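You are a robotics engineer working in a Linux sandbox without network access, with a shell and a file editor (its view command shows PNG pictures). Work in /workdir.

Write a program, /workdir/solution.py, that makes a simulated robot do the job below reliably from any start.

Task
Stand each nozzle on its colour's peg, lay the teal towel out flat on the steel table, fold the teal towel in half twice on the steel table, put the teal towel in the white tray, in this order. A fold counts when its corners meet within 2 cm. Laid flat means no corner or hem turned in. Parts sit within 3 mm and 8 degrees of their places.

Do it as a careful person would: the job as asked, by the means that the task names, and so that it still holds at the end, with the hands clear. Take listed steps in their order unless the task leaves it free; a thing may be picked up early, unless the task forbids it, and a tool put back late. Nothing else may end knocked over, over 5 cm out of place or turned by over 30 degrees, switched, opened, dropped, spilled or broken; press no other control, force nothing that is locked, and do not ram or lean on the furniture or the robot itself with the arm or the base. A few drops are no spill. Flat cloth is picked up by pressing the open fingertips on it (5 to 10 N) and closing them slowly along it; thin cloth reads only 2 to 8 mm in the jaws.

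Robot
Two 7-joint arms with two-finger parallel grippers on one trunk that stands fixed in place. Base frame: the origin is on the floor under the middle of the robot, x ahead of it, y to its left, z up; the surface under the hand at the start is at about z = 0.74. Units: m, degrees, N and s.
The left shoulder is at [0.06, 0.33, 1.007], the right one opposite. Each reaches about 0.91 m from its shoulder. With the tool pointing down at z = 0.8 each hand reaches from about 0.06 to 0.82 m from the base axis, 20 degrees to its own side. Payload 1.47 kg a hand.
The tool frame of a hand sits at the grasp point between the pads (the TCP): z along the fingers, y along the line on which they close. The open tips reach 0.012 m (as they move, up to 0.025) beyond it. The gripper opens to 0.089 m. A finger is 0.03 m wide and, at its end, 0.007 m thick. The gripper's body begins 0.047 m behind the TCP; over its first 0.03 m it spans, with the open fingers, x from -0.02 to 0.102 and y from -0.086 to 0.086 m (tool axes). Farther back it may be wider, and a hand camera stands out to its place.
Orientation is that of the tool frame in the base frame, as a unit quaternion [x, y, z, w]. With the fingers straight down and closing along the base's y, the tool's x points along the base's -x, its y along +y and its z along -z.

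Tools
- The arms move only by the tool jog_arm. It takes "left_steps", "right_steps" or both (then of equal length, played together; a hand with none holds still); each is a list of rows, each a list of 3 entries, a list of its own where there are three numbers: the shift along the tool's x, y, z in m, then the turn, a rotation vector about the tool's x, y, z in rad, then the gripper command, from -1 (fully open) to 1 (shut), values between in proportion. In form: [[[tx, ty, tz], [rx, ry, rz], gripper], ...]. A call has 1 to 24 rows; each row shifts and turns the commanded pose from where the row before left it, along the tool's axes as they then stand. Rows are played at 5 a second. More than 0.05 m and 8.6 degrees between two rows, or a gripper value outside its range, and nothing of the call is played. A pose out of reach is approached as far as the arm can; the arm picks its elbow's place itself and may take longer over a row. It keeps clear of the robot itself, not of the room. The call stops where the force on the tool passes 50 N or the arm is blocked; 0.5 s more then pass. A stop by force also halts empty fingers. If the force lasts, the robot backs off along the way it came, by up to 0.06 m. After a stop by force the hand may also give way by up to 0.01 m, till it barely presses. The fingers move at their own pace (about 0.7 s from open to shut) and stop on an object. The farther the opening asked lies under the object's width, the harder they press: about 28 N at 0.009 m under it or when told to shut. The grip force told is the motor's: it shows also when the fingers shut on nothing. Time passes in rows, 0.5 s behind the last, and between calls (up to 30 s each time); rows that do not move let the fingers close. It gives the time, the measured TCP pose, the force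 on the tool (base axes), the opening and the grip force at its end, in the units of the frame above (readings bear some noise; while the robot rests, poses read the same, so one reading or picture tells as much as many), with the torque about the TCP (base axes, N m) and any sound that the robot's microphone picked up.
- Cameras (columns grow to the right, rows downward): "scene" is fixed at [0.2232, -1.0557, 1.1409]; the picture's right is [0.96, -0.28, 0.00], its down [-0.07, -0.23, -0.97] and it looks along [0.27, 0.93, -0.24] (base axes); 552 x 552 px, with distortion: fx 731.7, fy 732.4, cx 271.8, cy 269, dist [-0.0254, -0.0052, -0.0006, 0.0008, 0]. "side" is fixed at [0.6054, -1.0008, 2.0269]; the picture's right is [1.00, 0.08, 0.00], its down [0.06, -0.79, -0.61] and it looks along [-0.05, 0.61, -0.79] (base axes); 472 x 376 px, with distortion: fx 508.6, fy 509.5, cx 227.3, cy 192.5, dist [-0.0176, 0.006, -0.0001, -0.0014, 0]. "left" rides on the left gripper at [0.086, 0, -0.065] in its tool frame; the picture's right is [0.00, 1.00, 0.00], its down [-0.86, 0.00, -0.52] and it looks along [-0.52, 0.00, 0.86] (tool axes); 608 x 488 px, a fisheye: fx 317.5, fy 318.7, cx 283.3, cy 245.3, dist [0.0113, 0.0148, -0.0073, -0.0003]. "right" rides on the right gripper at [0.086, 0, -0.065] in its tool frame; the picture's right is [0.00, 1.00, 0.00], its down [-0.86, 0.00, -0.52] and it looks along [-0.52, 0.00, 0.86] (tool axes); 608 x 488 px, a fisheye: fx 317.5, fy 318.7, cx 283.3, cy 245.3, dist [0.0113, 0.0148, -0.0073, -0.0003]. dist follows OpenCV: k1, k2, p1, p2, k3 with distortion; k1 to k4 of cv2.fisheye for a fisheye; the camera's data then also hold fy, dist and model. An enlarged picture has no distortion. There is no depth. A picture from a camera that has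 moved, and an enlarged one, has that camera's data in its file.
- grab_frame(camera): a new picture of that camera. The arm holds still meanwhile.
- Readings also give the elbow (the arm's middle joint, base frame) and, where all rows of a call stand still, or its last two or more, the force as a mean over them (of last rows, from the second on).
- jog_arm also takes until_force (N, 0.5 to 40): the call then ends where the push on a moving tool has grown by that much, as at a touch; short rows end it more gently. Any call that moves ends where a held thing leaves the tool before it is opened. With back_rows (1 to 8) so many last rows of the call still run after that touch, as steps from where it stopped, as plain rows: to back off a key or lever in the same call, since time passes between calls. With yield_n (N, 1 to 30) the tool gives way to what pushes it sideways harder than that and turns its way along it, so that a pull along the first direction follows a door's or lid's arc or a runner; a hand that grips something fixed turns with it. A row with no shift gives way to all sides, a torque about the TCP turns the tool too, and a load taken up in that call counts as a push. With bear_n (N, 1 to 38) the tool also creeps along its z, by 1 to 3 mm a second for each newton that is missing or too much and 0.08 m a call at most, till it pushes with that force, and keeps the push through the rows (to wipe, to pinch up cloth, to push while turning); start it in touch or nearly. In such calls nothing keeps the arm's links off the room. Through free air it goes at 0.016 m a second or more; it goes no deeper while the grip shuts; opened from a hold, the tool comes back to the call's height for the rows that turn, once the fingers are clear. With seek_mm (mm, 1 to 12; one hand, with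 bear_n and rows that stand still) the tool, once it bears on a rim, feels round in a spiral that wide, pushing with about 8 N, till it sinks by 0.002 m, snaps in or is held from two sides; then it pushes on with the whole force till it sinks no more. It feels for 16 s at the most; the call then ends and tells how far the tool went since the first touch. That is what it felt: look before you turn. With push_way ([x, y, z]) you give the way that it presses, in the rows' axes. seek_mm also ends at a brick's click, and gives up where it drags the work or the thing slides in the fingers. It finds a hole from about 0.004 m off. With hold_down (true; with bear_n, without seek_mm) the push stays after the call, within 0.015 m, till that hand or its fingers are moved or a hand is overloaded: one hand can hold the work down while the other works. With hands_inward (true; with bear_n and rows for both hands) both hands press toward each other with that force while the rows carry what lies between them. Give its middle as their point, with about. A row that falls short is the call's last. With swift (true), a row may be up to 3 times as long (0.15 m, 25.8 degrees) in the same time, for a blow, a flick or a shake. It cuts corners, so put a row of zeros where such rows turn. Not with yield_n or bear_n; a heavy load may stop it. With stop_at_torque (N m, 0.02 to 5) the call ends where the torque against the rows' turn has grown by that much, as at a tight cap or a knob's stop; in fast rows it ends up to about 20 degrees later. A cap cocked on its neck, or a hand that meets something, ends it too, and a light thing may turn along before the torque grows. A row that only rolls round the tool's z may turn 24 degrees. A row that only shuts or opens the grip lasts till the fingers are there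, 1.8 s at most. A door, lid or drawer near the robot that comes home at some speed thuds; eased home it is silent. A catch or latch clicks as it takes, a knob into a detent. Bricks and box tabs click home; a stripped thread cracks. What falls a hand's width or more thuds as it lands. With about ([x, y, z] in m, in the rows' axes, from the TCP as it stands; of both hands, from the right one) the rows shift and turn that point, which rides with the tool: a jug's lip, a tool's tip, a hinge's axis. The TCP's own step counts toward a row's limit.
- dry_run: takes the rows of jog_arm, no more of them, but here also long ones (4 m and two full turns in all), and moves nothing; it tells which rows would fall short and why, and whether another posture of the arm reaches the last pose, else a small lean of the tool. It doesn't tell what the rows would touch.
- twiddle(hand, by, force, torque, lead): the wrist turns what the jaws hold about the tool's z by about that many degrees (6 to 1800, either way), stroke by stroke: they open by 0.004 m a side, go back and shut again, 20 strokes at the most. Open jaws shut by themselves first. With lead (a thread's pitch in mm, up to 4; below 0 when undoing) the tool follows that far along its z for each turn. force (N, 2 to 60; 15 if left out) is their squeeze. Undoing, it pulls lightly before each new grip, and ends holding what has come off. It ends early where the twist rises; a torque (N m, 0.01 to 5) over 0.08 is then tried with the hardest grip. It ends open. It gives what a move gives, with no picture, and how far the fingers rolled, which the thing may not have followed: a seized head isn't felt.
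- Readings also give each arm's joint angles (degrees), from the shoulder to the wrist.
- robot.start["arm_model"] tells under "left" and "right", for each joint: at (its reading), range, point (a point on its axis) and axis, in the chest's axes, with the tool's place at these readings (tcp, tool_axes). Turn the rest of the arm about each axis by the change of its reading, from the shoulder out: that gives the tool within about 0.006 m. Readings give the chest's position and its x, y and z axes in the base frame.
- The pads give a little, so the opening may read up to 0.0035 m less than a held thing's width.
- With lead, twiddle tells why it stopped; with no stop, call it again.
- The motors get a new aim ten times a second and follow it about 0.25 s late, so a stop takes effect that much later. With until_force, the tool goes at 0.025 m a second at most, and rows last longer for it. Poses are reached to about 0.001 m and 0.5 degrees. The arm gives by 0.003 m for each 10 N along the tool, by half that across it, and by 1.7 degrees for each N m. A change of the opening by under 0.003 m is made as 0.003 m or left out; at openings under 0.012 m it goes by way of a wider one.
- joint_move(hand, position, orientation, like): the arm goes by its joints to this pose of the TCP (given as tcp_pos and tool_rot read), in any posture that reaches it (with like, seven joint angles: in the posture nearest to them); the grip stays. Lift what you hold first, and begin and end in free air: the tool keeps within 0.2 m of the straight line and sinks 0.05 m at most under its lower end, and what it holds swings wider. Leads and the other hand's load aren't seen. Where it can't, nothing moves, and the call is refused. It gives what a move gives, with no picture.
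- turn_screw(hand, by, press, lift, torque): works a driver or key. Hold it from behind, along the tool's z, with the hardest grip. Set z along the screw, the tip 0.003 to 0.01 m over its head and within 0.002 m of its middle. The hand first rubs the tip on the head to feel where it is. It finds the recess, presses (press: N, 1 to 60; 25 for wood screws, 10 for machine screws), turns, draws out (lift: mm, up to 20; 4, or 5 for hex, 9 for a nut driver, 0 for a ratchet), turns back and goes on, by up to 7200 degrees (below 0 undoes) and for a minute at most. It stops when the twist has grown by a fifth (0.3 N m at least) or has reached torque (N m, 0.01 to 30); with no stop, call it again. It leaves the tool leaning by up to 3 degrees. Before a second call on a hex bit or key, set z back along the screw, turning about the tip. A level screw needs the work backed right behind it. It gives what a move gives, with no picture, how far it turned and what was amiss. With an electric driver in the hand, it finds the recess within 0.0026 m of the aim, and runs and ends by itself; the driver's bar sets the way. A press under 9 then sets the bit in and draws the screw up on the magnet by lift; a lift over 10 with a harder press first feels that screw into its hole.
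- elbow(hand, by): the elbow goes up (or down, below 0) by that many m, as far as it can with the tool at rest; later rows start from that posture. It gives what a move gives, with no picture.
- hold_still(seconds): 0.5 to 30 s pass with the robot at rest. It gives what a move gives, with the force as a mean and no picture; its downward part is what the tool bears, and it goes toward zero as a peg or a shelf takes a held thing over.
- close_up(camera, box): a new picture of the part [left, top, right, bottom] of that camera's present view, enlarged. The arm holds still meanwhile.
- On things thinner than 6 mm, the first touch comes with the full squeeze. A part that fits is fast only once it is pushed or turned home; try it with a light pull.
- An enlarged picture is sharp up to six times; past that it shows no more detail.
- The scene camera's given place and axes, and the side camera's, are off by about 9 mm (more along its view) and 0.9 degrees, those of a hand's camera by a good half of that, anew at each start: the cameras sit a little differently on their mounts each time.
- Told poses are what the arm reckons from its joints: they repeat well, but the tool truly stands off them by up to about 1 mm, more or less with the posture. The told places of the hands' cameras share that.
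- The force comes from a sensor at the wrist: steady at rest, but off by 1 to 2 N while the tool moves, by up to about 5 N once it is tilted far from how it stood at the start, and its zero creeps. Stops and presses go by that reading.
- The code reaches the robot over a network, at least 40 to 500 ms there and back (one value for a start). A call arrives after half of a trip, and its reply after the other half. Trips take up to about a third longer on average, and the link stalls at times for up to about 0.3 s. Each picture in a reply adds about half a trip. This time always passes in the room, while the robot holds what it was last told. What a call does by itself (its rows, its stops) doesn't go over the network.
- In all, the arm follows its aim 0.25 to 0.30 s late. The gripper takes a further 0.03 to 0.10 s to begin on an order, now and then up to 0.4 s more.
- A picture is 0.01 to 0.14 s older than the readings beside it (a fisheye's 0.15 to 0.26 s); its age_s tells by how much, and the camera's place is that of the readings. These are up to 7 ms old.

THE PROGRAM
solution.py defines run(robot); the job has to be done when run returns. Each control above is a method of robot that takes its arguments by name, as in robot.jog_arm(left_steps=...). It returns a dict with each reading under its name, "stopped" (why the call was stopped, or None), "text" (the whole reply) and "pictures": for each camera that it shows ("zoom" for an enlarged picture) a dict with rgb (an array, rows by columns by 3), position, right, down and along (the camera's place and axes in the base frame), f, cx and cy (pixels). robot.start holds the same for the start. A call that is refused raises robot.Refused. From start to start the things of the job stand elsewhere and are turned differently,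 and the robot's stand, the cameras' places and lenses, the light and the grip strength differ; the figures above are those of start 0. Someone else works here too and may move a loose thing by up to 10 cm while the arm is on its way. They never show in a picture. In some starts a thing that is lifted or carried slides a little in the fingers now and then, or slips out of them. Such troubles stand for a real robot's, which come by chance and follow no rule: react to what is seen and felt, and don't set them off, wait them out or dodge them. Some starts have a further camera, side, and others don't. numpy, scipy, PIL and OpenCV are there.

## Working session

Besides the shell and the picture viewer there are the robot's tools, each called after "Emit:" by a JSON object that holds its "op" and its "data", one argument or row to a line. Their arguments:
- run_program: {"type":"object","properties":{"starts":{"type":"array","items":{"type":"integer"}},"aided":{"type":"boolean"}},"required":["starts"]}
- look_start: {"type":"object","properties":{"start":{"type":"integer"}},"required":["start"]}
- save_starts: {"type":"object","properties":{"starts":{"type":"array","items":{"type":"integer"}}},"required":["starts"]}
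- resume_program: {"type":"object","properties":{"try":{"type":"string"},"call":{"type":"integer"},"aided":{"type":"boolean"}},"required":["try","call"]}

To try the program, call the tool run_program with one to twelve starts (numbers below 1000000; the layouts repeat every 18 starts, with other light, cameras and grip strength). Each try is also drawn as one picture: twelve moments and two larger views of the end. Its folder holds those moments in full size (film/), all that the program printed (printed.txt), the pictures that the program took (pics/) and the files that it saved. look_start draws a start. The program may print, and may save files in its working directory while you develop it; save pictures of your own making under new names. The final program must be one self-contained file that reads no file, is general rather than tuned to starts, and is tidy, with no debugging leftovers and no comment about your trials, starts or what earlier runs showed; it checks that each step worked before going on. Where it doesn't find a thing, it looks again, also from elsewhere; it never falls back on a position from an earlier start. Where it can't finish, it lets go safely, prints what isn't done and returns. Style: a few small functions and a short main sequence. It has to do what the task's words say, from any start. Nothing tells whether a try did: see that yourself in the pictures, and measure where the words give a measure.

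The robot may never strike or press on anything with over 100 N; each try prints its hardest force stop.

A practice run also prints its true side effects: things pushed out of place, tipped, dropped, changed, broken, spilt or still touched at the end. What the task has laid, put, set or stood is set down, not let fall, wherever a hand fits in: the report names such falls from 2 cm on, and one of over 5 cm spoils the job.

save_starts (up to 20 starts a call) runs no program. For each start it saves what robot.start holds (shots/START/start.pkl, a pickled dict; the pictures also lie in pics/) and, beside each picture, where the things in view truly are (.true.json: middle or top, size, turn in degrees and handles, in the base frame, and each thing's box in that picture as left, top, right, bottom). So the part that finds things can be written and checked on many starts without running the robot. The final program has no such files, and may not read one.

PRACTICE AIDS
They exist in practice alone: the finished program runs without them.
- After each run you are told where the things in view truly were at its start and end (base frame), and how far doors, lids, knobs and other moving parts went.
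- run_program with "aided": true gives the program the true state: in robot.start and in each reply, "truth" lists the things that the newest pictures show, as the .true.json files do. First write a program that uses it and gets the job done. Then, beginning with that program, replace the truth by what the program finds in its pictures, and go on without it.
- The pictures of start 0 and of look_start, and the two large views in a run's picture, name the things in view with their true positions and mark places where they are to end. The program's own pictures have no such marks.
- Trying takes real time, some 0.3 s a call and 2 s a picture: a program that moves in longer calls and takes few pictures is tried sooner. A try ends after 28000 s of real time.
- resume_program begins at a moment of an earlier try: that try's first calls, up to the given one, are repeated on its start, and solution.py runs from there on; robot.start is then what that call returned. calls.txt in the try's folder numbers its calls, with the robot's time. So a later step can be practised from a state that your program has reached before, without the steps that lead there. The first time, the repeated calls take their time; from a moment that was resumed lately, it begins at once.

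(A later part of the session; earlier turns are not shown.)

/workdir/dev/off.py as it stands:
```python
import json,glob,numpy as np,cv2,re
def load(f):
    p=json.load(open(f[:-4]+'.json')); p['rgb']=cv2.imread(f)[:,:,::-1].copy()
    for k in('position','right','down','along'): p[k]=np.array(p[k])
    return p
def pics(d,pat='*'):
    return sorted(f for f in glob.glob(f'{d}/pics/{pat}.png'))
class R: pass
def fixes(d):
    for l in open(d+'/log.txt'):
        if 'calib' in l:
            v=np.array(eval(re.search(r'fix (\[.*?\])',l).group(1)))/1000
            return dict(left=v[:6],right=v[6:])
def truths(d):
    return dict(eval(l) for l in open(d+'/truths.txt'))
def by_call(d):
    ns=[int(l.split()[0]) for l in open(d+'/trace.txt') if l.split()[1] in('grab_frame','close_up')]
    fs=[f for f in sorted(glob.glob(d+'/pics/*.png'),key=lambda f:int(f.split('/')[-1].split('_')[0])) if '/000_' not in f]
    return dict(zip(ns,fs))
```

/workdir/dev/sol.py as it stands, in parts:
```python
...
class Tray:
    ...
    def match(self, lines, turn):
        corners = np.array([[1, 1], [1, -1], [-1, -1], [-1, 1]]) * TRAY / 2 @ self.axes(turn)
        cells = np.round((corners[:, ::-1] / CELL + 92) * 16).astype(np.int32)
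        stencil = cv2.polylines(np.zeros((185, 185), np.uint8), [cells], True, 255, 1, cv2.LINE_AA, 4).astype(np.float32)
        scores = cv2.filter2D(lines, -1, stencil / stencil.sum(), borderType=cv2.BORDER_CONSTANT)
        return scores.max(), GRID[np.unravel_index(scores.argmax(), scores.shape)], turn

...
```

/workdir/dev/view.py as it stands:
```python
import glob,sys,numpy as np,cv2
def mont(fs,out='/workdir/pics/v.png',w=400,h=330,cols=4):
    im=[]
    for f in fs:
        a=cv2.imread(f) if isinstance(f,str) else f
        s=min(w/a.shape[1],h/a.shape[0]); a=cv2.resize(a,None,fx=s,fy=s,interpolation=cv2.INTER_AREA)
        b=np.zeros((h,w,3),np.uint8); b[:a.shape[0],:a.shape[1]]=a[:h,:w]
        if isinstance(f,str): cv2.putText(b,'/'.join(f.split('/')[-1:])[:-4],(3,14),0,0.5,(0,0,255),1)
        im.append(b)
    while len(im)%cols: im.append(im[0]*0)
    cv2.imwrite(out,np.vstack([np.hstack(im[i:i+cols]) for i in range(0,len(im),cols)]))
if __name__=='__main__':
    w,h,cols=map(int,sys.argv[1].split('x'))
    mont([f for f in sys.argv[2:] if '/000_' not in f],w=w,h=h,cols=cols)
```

View /workdir/pics/v.png

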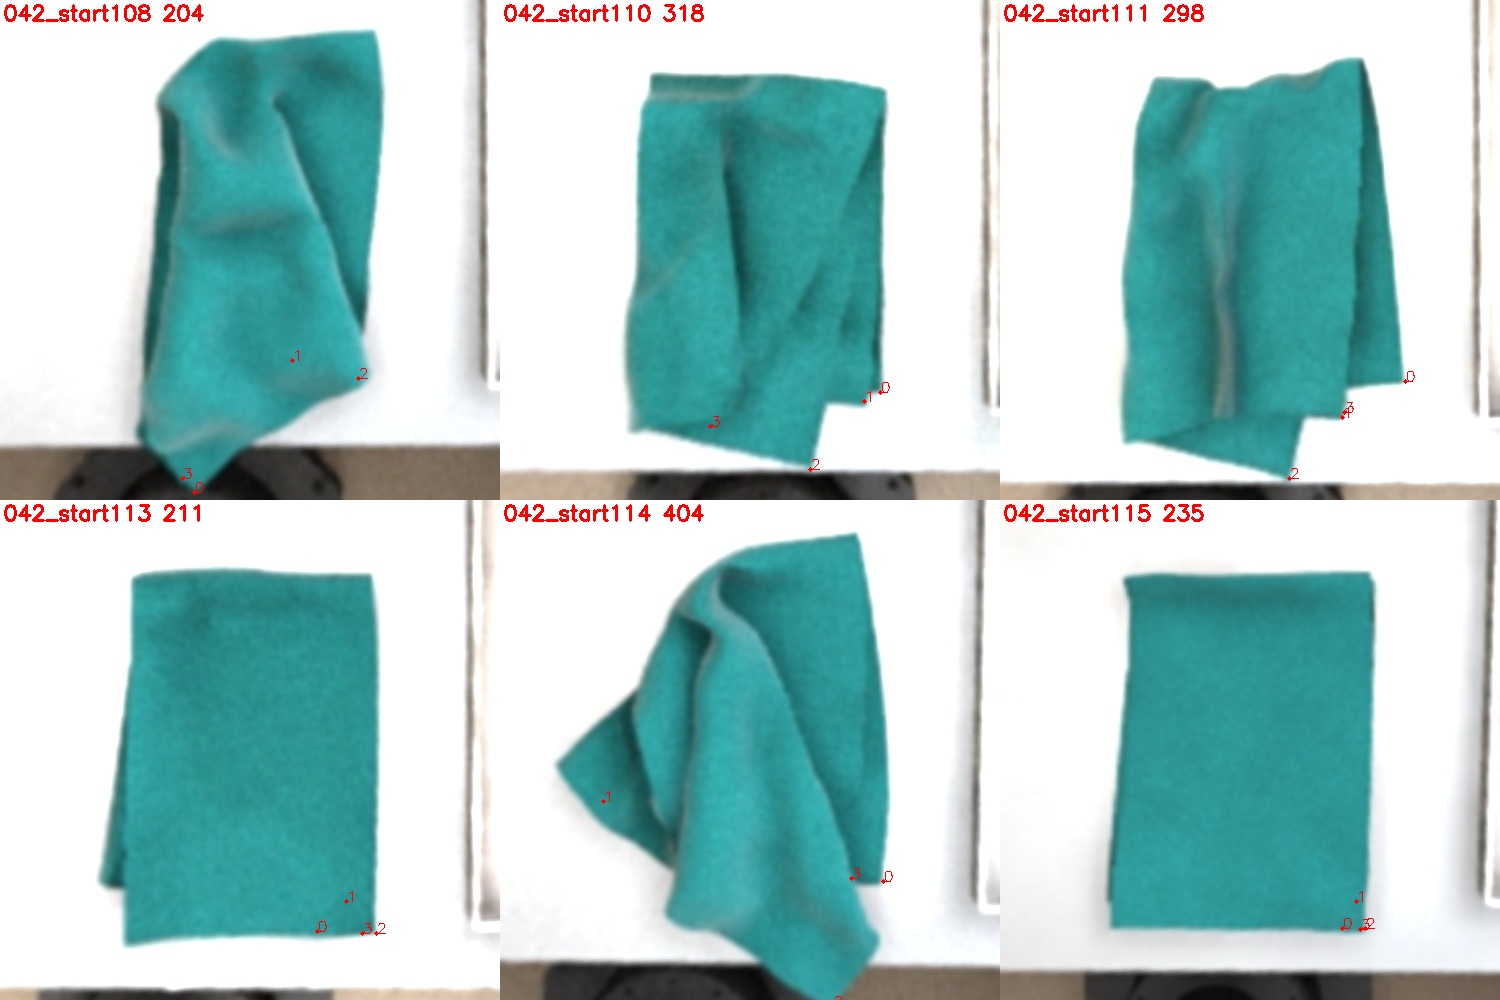

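```bash
cd /workdir/dev; cat f3.py; for r in 036 037 038 039 040 042; do f=$(ls -d ../runs/${r}_* | head -1); echo "== $r"; grep -A9 "^def fold_across" $f/solution.py | cut -c1-200; done
```

```text
import sys,re,glob,numpy as np
a,b=int(sys.argv[1]),int(sys.argv[-1])
for d in sorted(glob.glob('/workdir/runs/*')):
    if not a<=int(d.split('/')[-1][:3])<=b: continue
    L=open(d+'/log.txt').read().replace(', ',',').split('\n'); print(d.split('/')[-1],L[0].split('JOB')[-1].split('VARIANT')[-1]); last=''
    for i,l in enumerate(L):
        if 'lifted' in l: last=re.sub(r'.*?\] +','',l,count=1)
        if re.search(r'\] +(hang|laid|outside|MISS)',l): print('     ',re.sub(r'.*?\] +','',l,count=1))
        m=re.match(r'\[(\d+) \d+s\] (FOLD1|FOLD2|END)',l)
        if m and i+1<len(L) and 'corners' in L[i+1]:
            c=np.array(eval(L[i+1].split('corners')[1]))*1000
            sz=re.search(r'size (\S+ fill \S+)',l).group(1); f=lambda a:str(np.round(a).astype(int).tolist()).replace(' ','')
            if m.group(2)=='FOLD1':
                c=c[np.argsort(c[:,1])]; p=[q[np.argsort(q[:,2])] for q in (c[:2],c[2:])]
                print('  ',m.group(1),'F1 top-bottom',f(p[0][1]-p[0][0]),f(p[1][1]-p[1][0]),sz,last)
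            else:
                c=c[np.argsort(c[:,2],kind='stable')]; D=np.linalg.norm(c[:,None]-c[None],axis=-1)
                print('  ',m.group(1),m.group(2),f'max {D.max():.0f}',f(c-[*np.median(c[:,:2],0),740]),sz,last)
== 036
def fold_across(rig, bench, tray, towel, attempt):
    """Bring the strip's ends together; they come to lie toward the robot."""
    middle = np.mean([towel.edge(towel.boxed(side, 0), -side * towel.along) for side in (1, -1)], 0)
    grip = Grip(middle - (0.01, 0.025, 0, 0.035, 0.015)[attempt] * towel.across, bearing(towel.along))
    park(rig, bench, "left")
    if pinch(rig, towel, {"right": grip}, 9.5, TWO_LAYERS if attempt < 4 else ANY_PLEAT):
        draw_over_edge(rig, bench, {"right": np.array([bench.front + 0.205, bench.middle - 0.11])}, 90, LENGTH / 2)


def fold_twice(rig, bench, towel):
== 037
def fold_across(rig, bench, tray, towel, attempt):
    """Bring the strip's ends together; they come to lie toward the robot."""
    middle = np.mean([towel.edge(towel.boxed(side, 0), -side * towel.along) for side in (1, -1)], 0)
    grip = Grip(middle - (0.01, 0.025, 0, 0.035, 0.015)[attempt] * towel.across, bearing(towel.along))
    park(rig, bench, "left")
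    if pinch(rig, towel, {"right": grip}, 9.5, TWO_LAYERS if attempt < 4 else ANY_PLEAT):
        draw_over_edge(rig, bench, {"right": np.array([bench.front + 0.205, bench.middle - 0.11])}, 90, LENGTH / 2)


def fold_twice(rig, bench, towel):
== 038
def fold_across(rig, bench, tray, towel, attempt):
    """Bring the strip's ends together; they come to lie toward the robot."""
    middle = np.mean([towel.edge(towel.boxed(side, 0), -side * towel.along) for side in (1, -1)], 0)
    grip = Grip(middle - (0.01, 0.025, 0, 0.035, 0.015)[attempt] * towel.across, bearing(towel.along), gap=0.058)
    park(rig, bench, "left")
    if pinch(rig, towel, {"right": grip}, 8.5, TWO_LAYERS if attempt < 4 else ANY_PLEAT):
        draw_over_edge(rig, bench, {"right": np.array([bench.front + 0.205, bench.middle - 0.11])}, 90, LENGTH / 2)


def fold_twice(rig, bench, towel):
== 039
def fold_across(rig, bench, tray, towel, attempt):
    """Bring the strip's ends together; they come to lie toward the robot."""
    middle = np.mean([towel.edge(towel.boxed(side, 0), -side * towel.along) for side in (1, -1)], 0)
    grip = Grip(middle - (0.01, 0.025, 0, 0.035, 0.015)[attempt] * towel.across, bearing(towel.along), gap=0.058)
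    park(rig, bench, "left")
    if pinch(rig, towel, {"right": grip}, 8.5, TWO_LAYERS if attempt < 4 else ANY_PLEAT):
        draw_over_edge(rig, bench, {"right": np.array([bench.front + 0.205, bench.middle - 0.11])}, 90, LENGTH / 2)


def fold_twice(rig, bench, towel):
== 040
def fold_across(rig, bench, tray, towel, attempt):
    """Bring the strip's ends together; they come to lie toward the robot."""
    middle = np.mean([towel.edge(towel.boxed(side, 0), -side * towel.along) for side in (1, -1)], 0)
    grip = Grip(middle - (0.01, 0.025, 0, 0.035, 0.015)[attempt] * towel.across, bearing(towel.along), gap=0.058)
    park(rig, bench, "left")
    if pinch(rig, towel, {"right": grip}, 8.5, TWO_LAYERS if attempt < 4 else ANY_PLEAT):
        draw_over_edge(rig, bench, {"right": np.array([bench.front + 0.205, bench.middle - 0.11])}, 90, LENGTH / 2)


def fold_twice(rig, bench, towel):
== 042
def fold_across(rig, bench, tray, towel, attempt):
    """Bring the strip's ends together; they come to lie toward the robot."""
    middle = np.mean([towel.edge(towel.boxed(side, 0), -side * towel.along) for side in (1, -1)], 0)
    grip = Grip(middle - (0.005, 0.015, -0.005, 0.01, 0)[attempt] * towel.across, bearing(towel.along), gap=0.058)
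    park(rig, bench, "left")
    if pinch(rig, towel, {"right": grip}, 8.5, TWO_LAYERS):
        draw_packet(rig, bench)


def scoop(rig, bench, tray, packet, attempt):
```

```bash
cd /workdir/dev; cat p0*.py p2*.py; cat xr.py | head -60; cat dbg.py
```

```text
"""Nozzles onto their pegs, then the towel: spread, folded twice and put in the tray.

Lengths are in m and angles in degrees, in the robot's base frame.
"""
import itertools
import time
from collections import namedtuple

import cv2
import numpy as np
from scipy import ndimage
from scipy.optimize import least_squares
from scipy.spatial.transform import Rotation

HANDS = ("left", "right")
SIDE = {"left": 1, "right": -1}
SHOULDER = {hand: np.array([0.06, 0.33 * SIDE[hand], 1.007]) for hand in HANDS}
TABLE = 0.74                    # height of the table top
OPEN = 0.089                    # widest opening of a gripper
TIPS = 0.025                    # nearly shut fingertips reach this far beyond the TCP
WALL_GAP = 0.015                # at least this much lies between the table's left edge and the wall
OTHER = {"left": "right", "right": "left"}
HOME = {hand: np.array([0.46, 0.26 * SIDE[hand], 1.02, 180 * SIDE[hand], 0, 0, OPEN]) for hand in HANDS}

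HUES = {"red": (2, 14), "yellow": (42, 12), "green": (127, 25), "blue": (225, 18), "teal": (179, 24)}
COLOURS = ("red", "yellow", "green", "blue")
DISC_Z, DISC_RADIUS, PEG_HEIGHT = TABLE + 0.010, 0.017, 0.030
BODY_RADIUS, BODY_LENGTH, BODY_MIDDLE = 0.011, 0.025, 0.0215    # a nozzle's coloured part
LENGTH, WIDTH = 0.39, 0.272     # the towel
TRAY = np.array([0.266, 0.236])  # the middle line of the tray's rim
RIM_Z = TABLE + 0.024


class Unfinished(Exception):
    """A step cannot be completed."""


def unit(vector):
    return np.asarray(vector, float) / (np.linalg.norm(vector, axis=-1, keepdims=True) + 1e-12)


def heading(degrees):
    return np.stack([np.cos(np.radians(degrees)), np.sin(np.radians(degrees))], -1)


def bearing(vector):
    return np.degrees(np.arctan2(vector[..., 1], vector[..., 0]))


def wrapped(degrees, period=360):
    return (degrees + period / 2) % period - period / 2


def distance(a, b):
    return np.linalg.norm(np.asarray(a) - b, axis=-1)


# ---------------------------------------------------------------- arms

# Points on a hand's outline, in its tool frame: fingertips, knuckles, camera, the box opposite it, wrist.
HAND_OUTLINE = np.array([[x, y, z] for x, half, z in (
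    (-0.015, 0.035, TIPS), (0.015, 0.035, TIPS), (-0.02, 0.07, -0.047), (0.02, 0.07, -0.047), (0.117, 0.02, -0.06),
    (-0.062, 0.03, -0.085), (-0.05, 0.05, -0.17), (0.05, 0.05, -0.17), (-0.08, 0.08, -0.25), (0.08, 0.08, -0.25))
    for y in (-half, half)])


def attitude(yaw, lean):
    """Fingers down, turned by `yaw` (0: camera toward the robot), the tips swung by `lean` (x, y)."""
    return (Rotation.from_rotvec([lean[1], -lean[0], 0], degrees=True)
            * Rotation.from_euler("z", yaw, degrees=True) * Rotation.from_quat([0, 1, 0, 0]))


def reaches(hand, point, lean):
    """Whether the arm reaches a point, with its fingers leaning so, and has some bend to spare."""
    cos, sin = heading(np.hypot(*lean))
    along, offset = np.r_[sin * unit(lean), -cos], point - SHOULDER[hand]
    return np.hypot(offset @ along - 0.25, np.linalg.norm(np.cross(offset, along)) - 0.076) < 0.625


def reaching_lean(hand, point):
    """The least outward lean of the fingers with which the arm reaches a point."""
    leans = np.arange(46)[:, None] * unit(point[:2] - SHOULDER[hand][:2])
    return next((lean for lean in leans if reaches(hand, point, lean)), leans[-1])


class Arm:
    """An arm's kinematics, to foresee what it reaches and where its elbow goes."""

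    def __init__(self, model, chest, side):
        self.side = side
        self.room = 0.49 if side > 0 else 0.53      # out to its side; the wall on the left is seen later
        self.at, self.range = np.array(model["at"]), np.array(model["range"])
        self.axes, self.points = np.array(model["axis"]), np.array(model["point"]) + chest
        self.tcp, self.tool = np.array(model["tcp"]) + chest, np.array(model["tool_axes"]).T

    def chain(self, joints):
        """The joints' points and axes, the TCP and the tool's axes at these joint angles."""
        turns = Rotation.from_rotvec(self.axes * (joints - self.at)[:, None], degrees=True).as_matrix()
        turn, shift, points, axes = np.eye(3), np.zeros(3), [], []
        for point, axis, own in zip(self.points, self.axes, turns):
            points.append(turn @ point + shift)
            axes.append(turn @ axis)
            shift, turn = shift + turn @ (point - own @ point), turn @ own
        return np.array(points), np.array(axes), turn @ self.tcp + shift, turn @ self.tool

    def settle(self, joints, pose, swivel=0.0):
        """The least change of the joints that reaches a pose, after `swivel` degrees of self-motion."""
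        goal = attitude(pose[3], pose[4:6]).as_matrix()
        for step in range(3):
            points, axes, tcp, tool = self.chain(joints)
            jacobian = np.c_[np.cross(axes, tcp - points), axes].T
            error = np.r_[pose[:3] - tcp, Rotation.from_matrix(goal @ tool.T).as_rotvec()]
            joints = joints + np.degrees(np.linalg.lstsq(jacobian, error, rcond=1e-3)[0])
            if swivel and not step:
                free = np.linalg.svd(jacobian)[2][-1]
                joints = joints + swivel * free * np.sign(free[0] - free[2])
        return joints

    def strains(self, joints, track):
        """How near the arm has come to trouble at each pose of a track; above 0 is too near.

        Trouble is no room for the elbow, a joint at its limit, or an upper arm twisted so far that the shoulder spins round.
        """
        strains = []
        for pose in track:
            joints = self.settle(joints, pose)
            points, axes = self.chain(joints)[:2]
            housing = self.side * points[3, 1] + 0.13 * max(self.side * axes[3, 1], 0.45)
            beyond = np.abs(joints - self.range.mean(1)) - np.ptp(self.range, axis=1) / 2
            strains.append(max((housing + 0.014 - self.room) / 0.04, (abs(joints[2]) - 52) / 25, (beyond.max() + 2) / 2))
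        return np.minimum(np.maximum.accumulate(strains), 3)

    def best_swivel(self, joints, here, track):
        """The postures through which to swivel the elbow before a track, and the strains on it after that."""
        options = [([joints], self.strains(joints, track))]
        for swivel in (-10, 10) if options[0][1][-1] > 0 else ():
            postures, strains = options[0]
            while len(postures) < 9 and strains[-1] > -0.7:
                postures = [*postures, self.settle(postures[-1], here, swivel)]
                strains = self.strains(postures[-1], [here, *track])[1:]
                options.append((postures, strains))
        return min(options, key=lambda option: max(option[1][-1], -0.7) + 3 * np.mean(option[1] > 0) + 0.04 * len(option[0]))


class Rig:
    """Both arms, driven by absolute poses [x, y, z, yaw, lean x, lean y, opening]."""

    def __init__(self, robot):
        self.robot = robot
        self.reading = dict(robot.start)
        self.fix = {hand: np.zeros(6) for hand in HANDS}
        self.arms = {hand: Arm(robot.start["arm_model"][hand], robot.start["chest position"], SIDE[hand]) for hand in HANDS}
        self.aim = {}
        for hand in HANDS:
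            yaw = SIDE[hand] * (self.reading[hand + "_joint angles"][6] + 170)
            gap = 0 if self.reading[hand + "_grasp_force"] > 5 else self.width(hand)
            self.aim[hand] = np.array([0, 0, 0, yaw, 0, 0, gap])
            self.sync(hand)

    def call(self, control, **arguments):
        reply = getattr(self.robot, control)(**arguments)
        self.reading.update(reply)
        return reply

    def place(self, hand):
        return np.array(self.reading[hand + "_tcp_pos"])

    def force(self, hand):
        return np.array(self.reading[hand + "_wrist_force"])

    def width(self, hand):
        return self.reading[hand + "_grip_width"]

    def look(self, hand):
        time.sleep(0.35)                    # a picture is older than its readings: let the arm come to rest
        return View(self.call("grab_frame", camera=hand)["pictures"][hand], self.fix[hand])

    def sync(self, hand):
        """Take the measured pose as the commanded one."""
        measured = Rotation.from_quat(self.reading[hand + "_tool_rot"])
        along = measured.apply([0, 0, 1])
        lean = unit(along[:2]) * np.degrees(np.arctan2(np.hypot(*along[:2]), -along[2]))
        last = self.aim[hand][3]
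        yaw = last - (attitude(last, lean).inv() * measured).as_rotvec(degrees=True)[2]
        self.aim[hand] = np.r_[self.place(hand), yaw, lean, self.aim[hand][6]]

    def pose(self, hand, at=(), z=None, yaw=None, lean=None, gap=None):
        """The present pose with the given parts changed."""
        pose = self.aim[hand].copy()
        pose[:len(at)] = at
        for part, value in ((2, z), (3, yaw), (slice(4, 6), lean), (6, gap)):
            if value is not None:
                pose[part] = value
        return pose

    def reaching(self, hand, point, yaw=None, gap=None):
        return self.pose(hand, point, yaw=yaw, lean=reaching_lean(hand, point), gap=gap)

    def rows(self, hand, track):
        rows = []
        for a, b in zip([self.aim[hand], *track], track):
            back = attitude(a[3], a[4:6]).inv()
            rows.append([back.apply(b[:3] - a[:3]).round(6).tolist(),
                         (back * attitude(b[3], b[4:6])).as_rotvec().round(6).tolist(),
                         float(np.clip(1 - 2 * b[6] / OPEN, -1, 1))])
        return rows

    def repose(self, hand, pose, joints):
        """Go to a pose in the posture nearest to these joint angles, if the arm can."""
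        try:
            self.call("joint_move", hand=hand, position=pose[:3].tolist(), like=list(map(float, joints)),
                      orientation=attitude(pose[3], pose[4:6]).as_quat().tolist())
        except self.robot.Refused:
            return
        self.sync(hand)

    def ease(self, hand, track):
        """Swivel the elbow if a track would strain the arm; gives how many of its poses to play before doing so again."""
        here = self.aim[hand]
        if distance(here[:3], np.array(track)[:, :3]).max() < 0.025 and abs(track[-1][3] - here[3]) < 30:
            return len(track)
        postures, strains = self.arms[hand].best_swivel(np.array(self.reading[hand + "_joint angles"]), here, track)
        if len(postures) > 1 or strains[-1] > 0: note("  ease", hand, postures[0].round(), postures[-1].round(), strains[[0, -1]], int(np.sum(strains <= 0)), len(track))  #D
        for joints in postures[:0:-3][::-1]:
            self.repose(hand, here, joints)
        easy = np.sum(strains <= 0)
        return easy - 1 if 3 < easy < len(track) else len(track)

    def off_wall(self, pose):
        """The left hand's pose, shifted as far as it takes to keep the hand off the wall."""
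        excess = pose[1] + attitude(pose[3], pose[4:6]).apply(HAND_OUTLINE)[:, 1].max() - (self.arms["left"].room - 0.002)
        if excess > 0: note("  wall", excess, pose)  #D
        return np.r_[pose[0], pose[1] - max(excess, 0), pose[2:]]

    def play(self, tracks, **options):
        """Play one pose a row; tells whether the hands went all the way."""
        tracks = {hand: [self.off_wall(pose) if hand == "left" else pose for pose in track] for hand, track in tracks.items()}
        arrived = True
        while all(tracks.values()):
            count = min([self.ease(hand, track[:24]) for hand, track in tracks.items()])
            part = {hand: track[:count] for hand, track in tracks.items()}
            tracks = {hand: track[count:] for hand, track in tracks.items()}
            reply = self.call("jog_arm", **{hand + "_steps": self.rows(hand, part[hand]) for hand in part}, **options)
            for hand in part:
                self.aim[hand] = part[hand][-1].copy()
                astray = distance(self.aim[hand][:3], self.place(hand)) > (0.003 if "out of reach" in reply["text"] else 0.015)
                if astray and not reply["stopped"]: note("  MISS", hand, self.aim[hand], self.place(hand))  #D
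                if reply["stopped"] or "bear_n" in options or astray:
                    self.sync(hand)
                    arrived = False
            if reply["stopped"]:
                break
        return arrived

    def move(self, ways, step=0.045, **options):
        """Go straight from pose to pose; `ways` holds equally many poses for each hand that moves."""
        turn = 22 if options.get("swift") else 8
        tracks = {hand: [self.aim[hand]] for hand in ways}
        for poses in zip(*ways.values()):
            changes = [pose - tracks[hand][-1] for hand, pose in zip(ways, poses)]
            count = max(max(np.linalg.norm(c[:3]) / step, (abs(c[3]) + np.hypot(*c[4:6])) / turn) for c in changes)
            count = max(1, int(np.ceil(count - 1e-6)))
            for hand, pose in zip(ways, poses):
                tracks[hand] += list(np.linspace(tracks[hand][-1], pose, count + 1)[1:])
        return self.play({hand: track[1:] for hand, track in tracks.items()}, **options)

    def go(self, hand, at=(), z=None, yaw=None, lean=None, gap=None, **options):
        return self.move({hand: [self.pose(hand, at, z, yaw, lean, gap)]}, **options)



def resumed(robot):
    import json
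    job = json.load(open("/tmp/jobs.json"))[ticket()]; s = job.pop("state")
    VARIANT.update(job); note("JOB", job)
    robot.start.setdefault("arm_model", s["model"])
    robot.start.setdefault("chest position", [0.0, 0.0, 1.0071])
    robot.start["pictures"] = s["cams"]
    rig = Rig(robot)
    rig.fix = {h: np.array(v) for h, v in s["fix"].items()}
    bench = Bench.__new__(Bench)
    pegs = np.array(s["pegs"]).reshape(4, 2)
    bench.pegs, bench.rack = dict(zip(COLOURS, pegs)), pegs.mean(0)
    bench.front, bench.middle = bench.rack[0] - 0.142, pegs[:, 1].min() - 0.058 - LENGTH / 2
    bench.tray_moved = np.array(s["moved"])
    rig.arms["left"].room = bench.wall = bench.rack[1] + 0.245
    return rig, bench, job

def rel(tag, rig, hand="right", cams=("scene",)):
    peek(*cams)
    if tt():
        c = np.array(tt()[0]); D = np.linalg.norm(c[:, None] - c[None], axis=-1)
        note(tag, f"max {D.max()*1000:.0f}", str(((c - rig.place(hand)) * 1000).round().astype(int).tolist()).replace(" ", ""), "w", rig.width(hand))
import time as _time, pickle as _pickle
_LOG = []
_T0 = _time.time()
_ROB = None
def _fmt(a):
    if isinstance(a, (float, np.floating)): return f"{a:.4f}".rstrip("0")
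    if isinstance(a, np.ndarray) and a.dtype.kind == "f": return str(np.round(a, 4).tolist()).replace(" ", "")
    if isinstance(a, dict): return "{" + " ".join(f"{k}:{_fmt(v)}" for k, v in a.items()) + "}"
    if isinstance(a, (list, tuple)): return "[" + ",".join(_fmt(v) for v in a) + "]"
    return str(a)
def note(*a):
    if _ROB is None: print(*map(_fmt, a)); return
    with open("log.txt", "a") as f: f.write(f"[{_ROB.n} {_ROB.last.get('clock', 0):.0f}s] " + " ".join(map(_fmt, a)) + "\n")
def truth(name):
    for t in (_ROB.last.get("truth") or [] if _ROB else []):
        if name in t["name"]: return t
def tt():
    t = truth("towel")
    return t and (t["own_corners"], t["lies_open"])
def peek(*cams):
    for c in cams:
        if c in _ROB.start["pictures"] or c == "scene": _ROB.grab_frame(camera=c)
def dump(tag, obj):
    if _ROB is not None: _pickle.dump(obj, open(f"d{_ROB.n:03d}_{tag}.pkl", "wb"))
def dimg(tag, img):
    if _ROB is not None: cv2.imwrite(f"d{_ROB.n:03d}_{tag}.png", img)
class _Spy:
    def __init__(s, robot):
        s.robot, s.start, s.Refused, s.n, s.last = robot, robot.start, robot.Refused, 0, dict(robot.start)
    def __getattr__(s, name):
        def f(**k):
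            r = getattr(s.robot, name)(**k)
            s.n += 1; s.last.update(r)
            with open("trace.txt", "a") as o:
                t = truth("towel")
                o.write(f"{s.n} {name} t={s.last['clock']} w={_time.time()-_T0:.0f} " + _fmt({a: (len(b) if a.endswith('steps') else b) for a, b in k.items()}) + " " + " ".join(f"{h[0]}:{s.last[h+'_tcp_pos']} F{s.last[h+'_wrist_force']} g{s.last[h+'_grip_width']}/{s.last[h+'_grasp_force']} e{s.last[h+'_elbow']} q{s.last[h+'_joint angles']}".replace(", ", ",") for h in HANDS if h + "_steps" in k or k.get("hand") == h) + (f" T{t['own_corners']} {t['lies_open']}".replace(", ", ",") if t and name == "grab_frame" else "") + (f" STOP {r['stopped']}" if r.get("stopped") else "") + "".join(" | " + l for l in r["text"].split("\n") if not l.startswith(("left_", "right_", "chest", "clock", "left joints allow", "right joints allow")) and name not in ("grab_frame", "close_up")) + "\n")
            if name in ("grab_frame", "close_up") and s.last.get("truth"):
                with open("truths.txt", "a") as o: o.write(repr((s.n, s.last["truth"])) + "\n")
            return r
        return f
_run = run
def run(robot):
    global _ROB
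    _ROB = _Spy(robot)
    _run(_ROB)
def plan_image(tag, towel, bench, marks=()):
    sel = (slice(int((bench.front - 0.25) / CELL), int((bench.front + 0.22) / CELL)), slice(int((bench.middle + 0.4 - 0.25 * (tag == "end")) / CELL), int((bench.middle + 1.0 - 0.25 * (tag == "end")) / CELL)))
    g = cv2.resize(GRID[sel].astype(np.float32), None, fx=1.5, fy=1.5)[::-1, ::-1].copy()
    v = towel.views[0]
    im = np.clip(v.sample(v.balanced, g, CLOTH_Z) * 170, 0, 255).astype(np.uint8)[:, :, ::-1].copy()
    px = lambda p: tuple(int(round(a)) for a in ((g[0, 0] - p[:2]) / (CELL / 1.5))[::-1])
    for p in towel.outline[::3]: cv2.circle(im, px(p), 0, (0, 255, 255), -1)
    t = tt()
    for i, k in enumerate(t[0] if t else []):
        cv2.circle(im, px(np.array(k)), 2, (0, 0, 255), -1); cv2.putText(im, str(i), px(np.array(k)), 0, 0.5, (0, 0, 255), 1)
    for p in marks: cv2.circle(im, px(np.array(p)), 6, (255, 0, 0), 1)
    dimg(tag, im)
ZOOM = [False]
def zoom(hands, size=70):
    if not ZOOM[0]: return
    for hand in hands:
        if ZOOM[0] is not True and hand != ZOOM[0]: continue
        p = _ROB.last["pictures"].get(hand) if 0 else _ROB.start["pictures"][hand]
        cx, cy = p["cx"], p["cy"] + 35
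        _ROB.close_up(camera=hand, box=[int(cx - size), int(cy - size), int(cx + size), int(cy + size)])
def flatness():
    c = np.array(tt()[0]); d = lambda i, j: round(float(distance(c[i], c[j])) * 1000)
    return f"sides {d(0,1)} {d(2,3)} | {d(1,2)} {d(0,3)} | {d(0,2)} {d(1,3)} z{((c[:,2]-0.74)*1000).round().astype(int).tolist()} open {tt()[1]}"
VARIANT = {"limit": 620, "seed": 0}
def ticket():
    import os
    os.makedirs("/tmp/tickets", exist_ok=True)
    for n in range(1000):
        try: os.mkdir(f"/tmp/tickets/{n}"); return n
        except FileExistsError: pass
def corner_errors(towel):
    c = np.array(tt()[0]); out = []
    for left, far in ((1, 1), (-1, 1), (1, -1), (-1, -1)):
        d = distance(c[:, :2], sum(towel.lack(left, far))); i = d.argmin()
        out.append(f"{i}:{d[i]*1000:.0f}^{(c[i,2]-0.74)*1000:.0f}")
    return "err " + " ".join(out)
def choose_variant(robot):
    seed = int(abs(robot.start["left_tcp_pos"][0]) * 1e4) + int(abs(robot.start["right_tcp_pos"][0]) * 1e4)
    seed = VARIANT["seed"] = ticket()
    ZOOM[0] = False
    note("VARIANT", VARIANT)
def true_index(place):
    t = tt()
    if not t: return None
    d = distance(np.array(t[0])[:, :2], place); return int(d.argmin()), round(float(d.min()), 3)
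def report(tag, towel, bench):
    note(tag.upper(), flatness() if tt() else "", corner_errors(towel) if tt() and towel.is_open() else "", "| size", towel.size.round(3), "fill", round(towel.area / max(towel.size.prod(), 1e-6), 3), "blunt", [round(np.linalg.norm(towel.lack(l, f)[1]) * 1000) for f in (1, -1) for l in (1, -1)] if towel.is_open() else "", "flaws", [int(t.flaw) for t in towel.tips()])
    plan_image(tag, towel, bench)
    if tag != "spread" and tt(): note("   corners", tt()[0])

def hang(tag, rig, hand):
    peek("scene")
    t = tt()
    if t: note(tag, np.sort(distance(np.array(t[0]), rig.place(hand))).round(3))
```

```bash
cd /workdir/dev; cat > f4.py <<'E'
import sys,re,glob,numpy as np
for d in sorted(glob.glob('/workdir/runs/*')):
    try: L=open(d+'/log.txt').read().replace(', ',',').split('\n')
    except: continue
    if int(d.split('/')[-1][:3])<int(sys.argv[1]): continue
    for i,l in enumerate(L):
        if re.match(r'\[(\d+) \d+s\] FOLD1',l):
            out=[]
            for j in range(i+1,min(i+30,len(L))):
                t=re.sub(r'.*?\] +','',L[j],count=1)
                if t.startswith(('closed','lifted','drawn','thin')): out.append(t[0]+re.search(r'0\.\d*',t).group(0))
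                if t.startswith('FOLD1'): break
                if t.startswith('FOLD2') and 'corners' in L[j+1]:
                    c=np.array(eval(L[j+1].split('corners')[1]))*1000; D=np.linalg.norm(c[:,None]-c[None],axis=-1)
                    out.append(f'max {D.max():.0f} z{np.sort(c[:,2]-740).round().astype(int).tolist()}'); break
            print(d.split('/')[-1],l.split(']')[0],*out)
E
python f4.py 30; python t24.py 042_start108:188 042_start110:302 042_start111:282 042_start114:388 042_start113:195 042_start115:219 042_start118:176 039_start79:239 039_start75:222 039_start77:204 039_start78:271 039_start74:187
```

```text
030_start63 [3 295s c0.0037 l0.0037 max 10 z[1, 2, 3, 4]
031_start63 [3 296s max 9 z[1, 3, 4, 5]
032_start63 [3 295s max 10 z[1, 2, 3, 4]
033_start63 [3 296s max 9 z[1, 2, 4, 4]
034_start67 [40 312s c0.0069 l0.0021 t0.0021 max 379 z[1, 2, 10, 15]
035_start67 [3 312s
035_start67 [43 367s
036_start67 [3 312s
036_start67 [43 374s
037_start67 [3 312s
037_start67 [43 364s
038_start67 [3 312s c0.0051 l0.0051 d0.0051 max 24 z[1, 2, 6, 9]
039_start72 [242 435s c0.0065 l0.0036 d0.0036 max 21 z[1, 1, 2, 6]
039_start74 [187 336s c0.0076 l0.0041 d0.0035 max 22 z[1, 1, 2, 3]
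039_start75 [222 382s c0.0075 l0.0041 d0.0041 max 12 z[1, 2, 4, 6]
039_start76 [185 285s c0.0088 l0.0056 d0.0048 max 39 z[1, 1, 2, 2]
039_start77 [204 315s c0.0068 l0.0059 d0.0043 max 11 z[1, 2, 3, 5]
039_start78 [271 490s c0.0079 l0.004 d0.004 max 11 z[2, 2, 3, 8]
039_start79 [239 416s c0.0064 l0.0064 d0.0048 max 84 z[1, 1, 4, 5]
039_start81 [188 348s c0.0083 l0.0035 d0.0035 max 29 z[1, 2, 3, 3]
039_start82 [188 317s c0.0066 l0.0046 d0.0038 max 20 z[1, 2, 2, 3]
040_start101 [168 347s c0.0022 t0.0022
040_start102 [113 194s c0.0121 l0.0121 max 168 z[-20, -16, 1, 1]
040_start103 [122 225s c0.0068 l0.0033 t0.0033
040_start105 [133 249s c0.0044 l0.004 max 19 z[1, 2, 4, 6]
040_start94 [196 371s c0.0067 l0.0067 max 24 z[1, 2, 3, 4]
040_start99 [125 237s c0.006 l0.006 max 18 z[1, 2, 4, 5]
041_start99 [3 238s c0.002 l0.002 max 193 z[1, 4, 9, 12]
042_start108 [188 332s c0.012 l0.012 d0.0023 max 114 z[0, 1, 7, 10]
042_start110 [302 579s c0.0067 l0.0067 d0.0061 max 97 z[1, 1, 5, 11]
042_start111 [282 477s c0.0048 l0.0044 d0.0044 max 85 z[1, 3, 4, 9]
042_start113 [195 338s c0.0064 l0.0036 d0.0036 max 33 z[1, 1, 1, 2]
042_start114 [388 658s c0.012 l0.012 d0.0024 max 173 z[-3, 1, 2, 3]
042_start115 [219 399s c0.0096 l0.0041 d0.0041 max 17 z[1, 1, 2, 4]
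042_start118 [176 254s c0.0076 l0.0044 d0.0044 max 19 z[1, 2, 4, 7]
```

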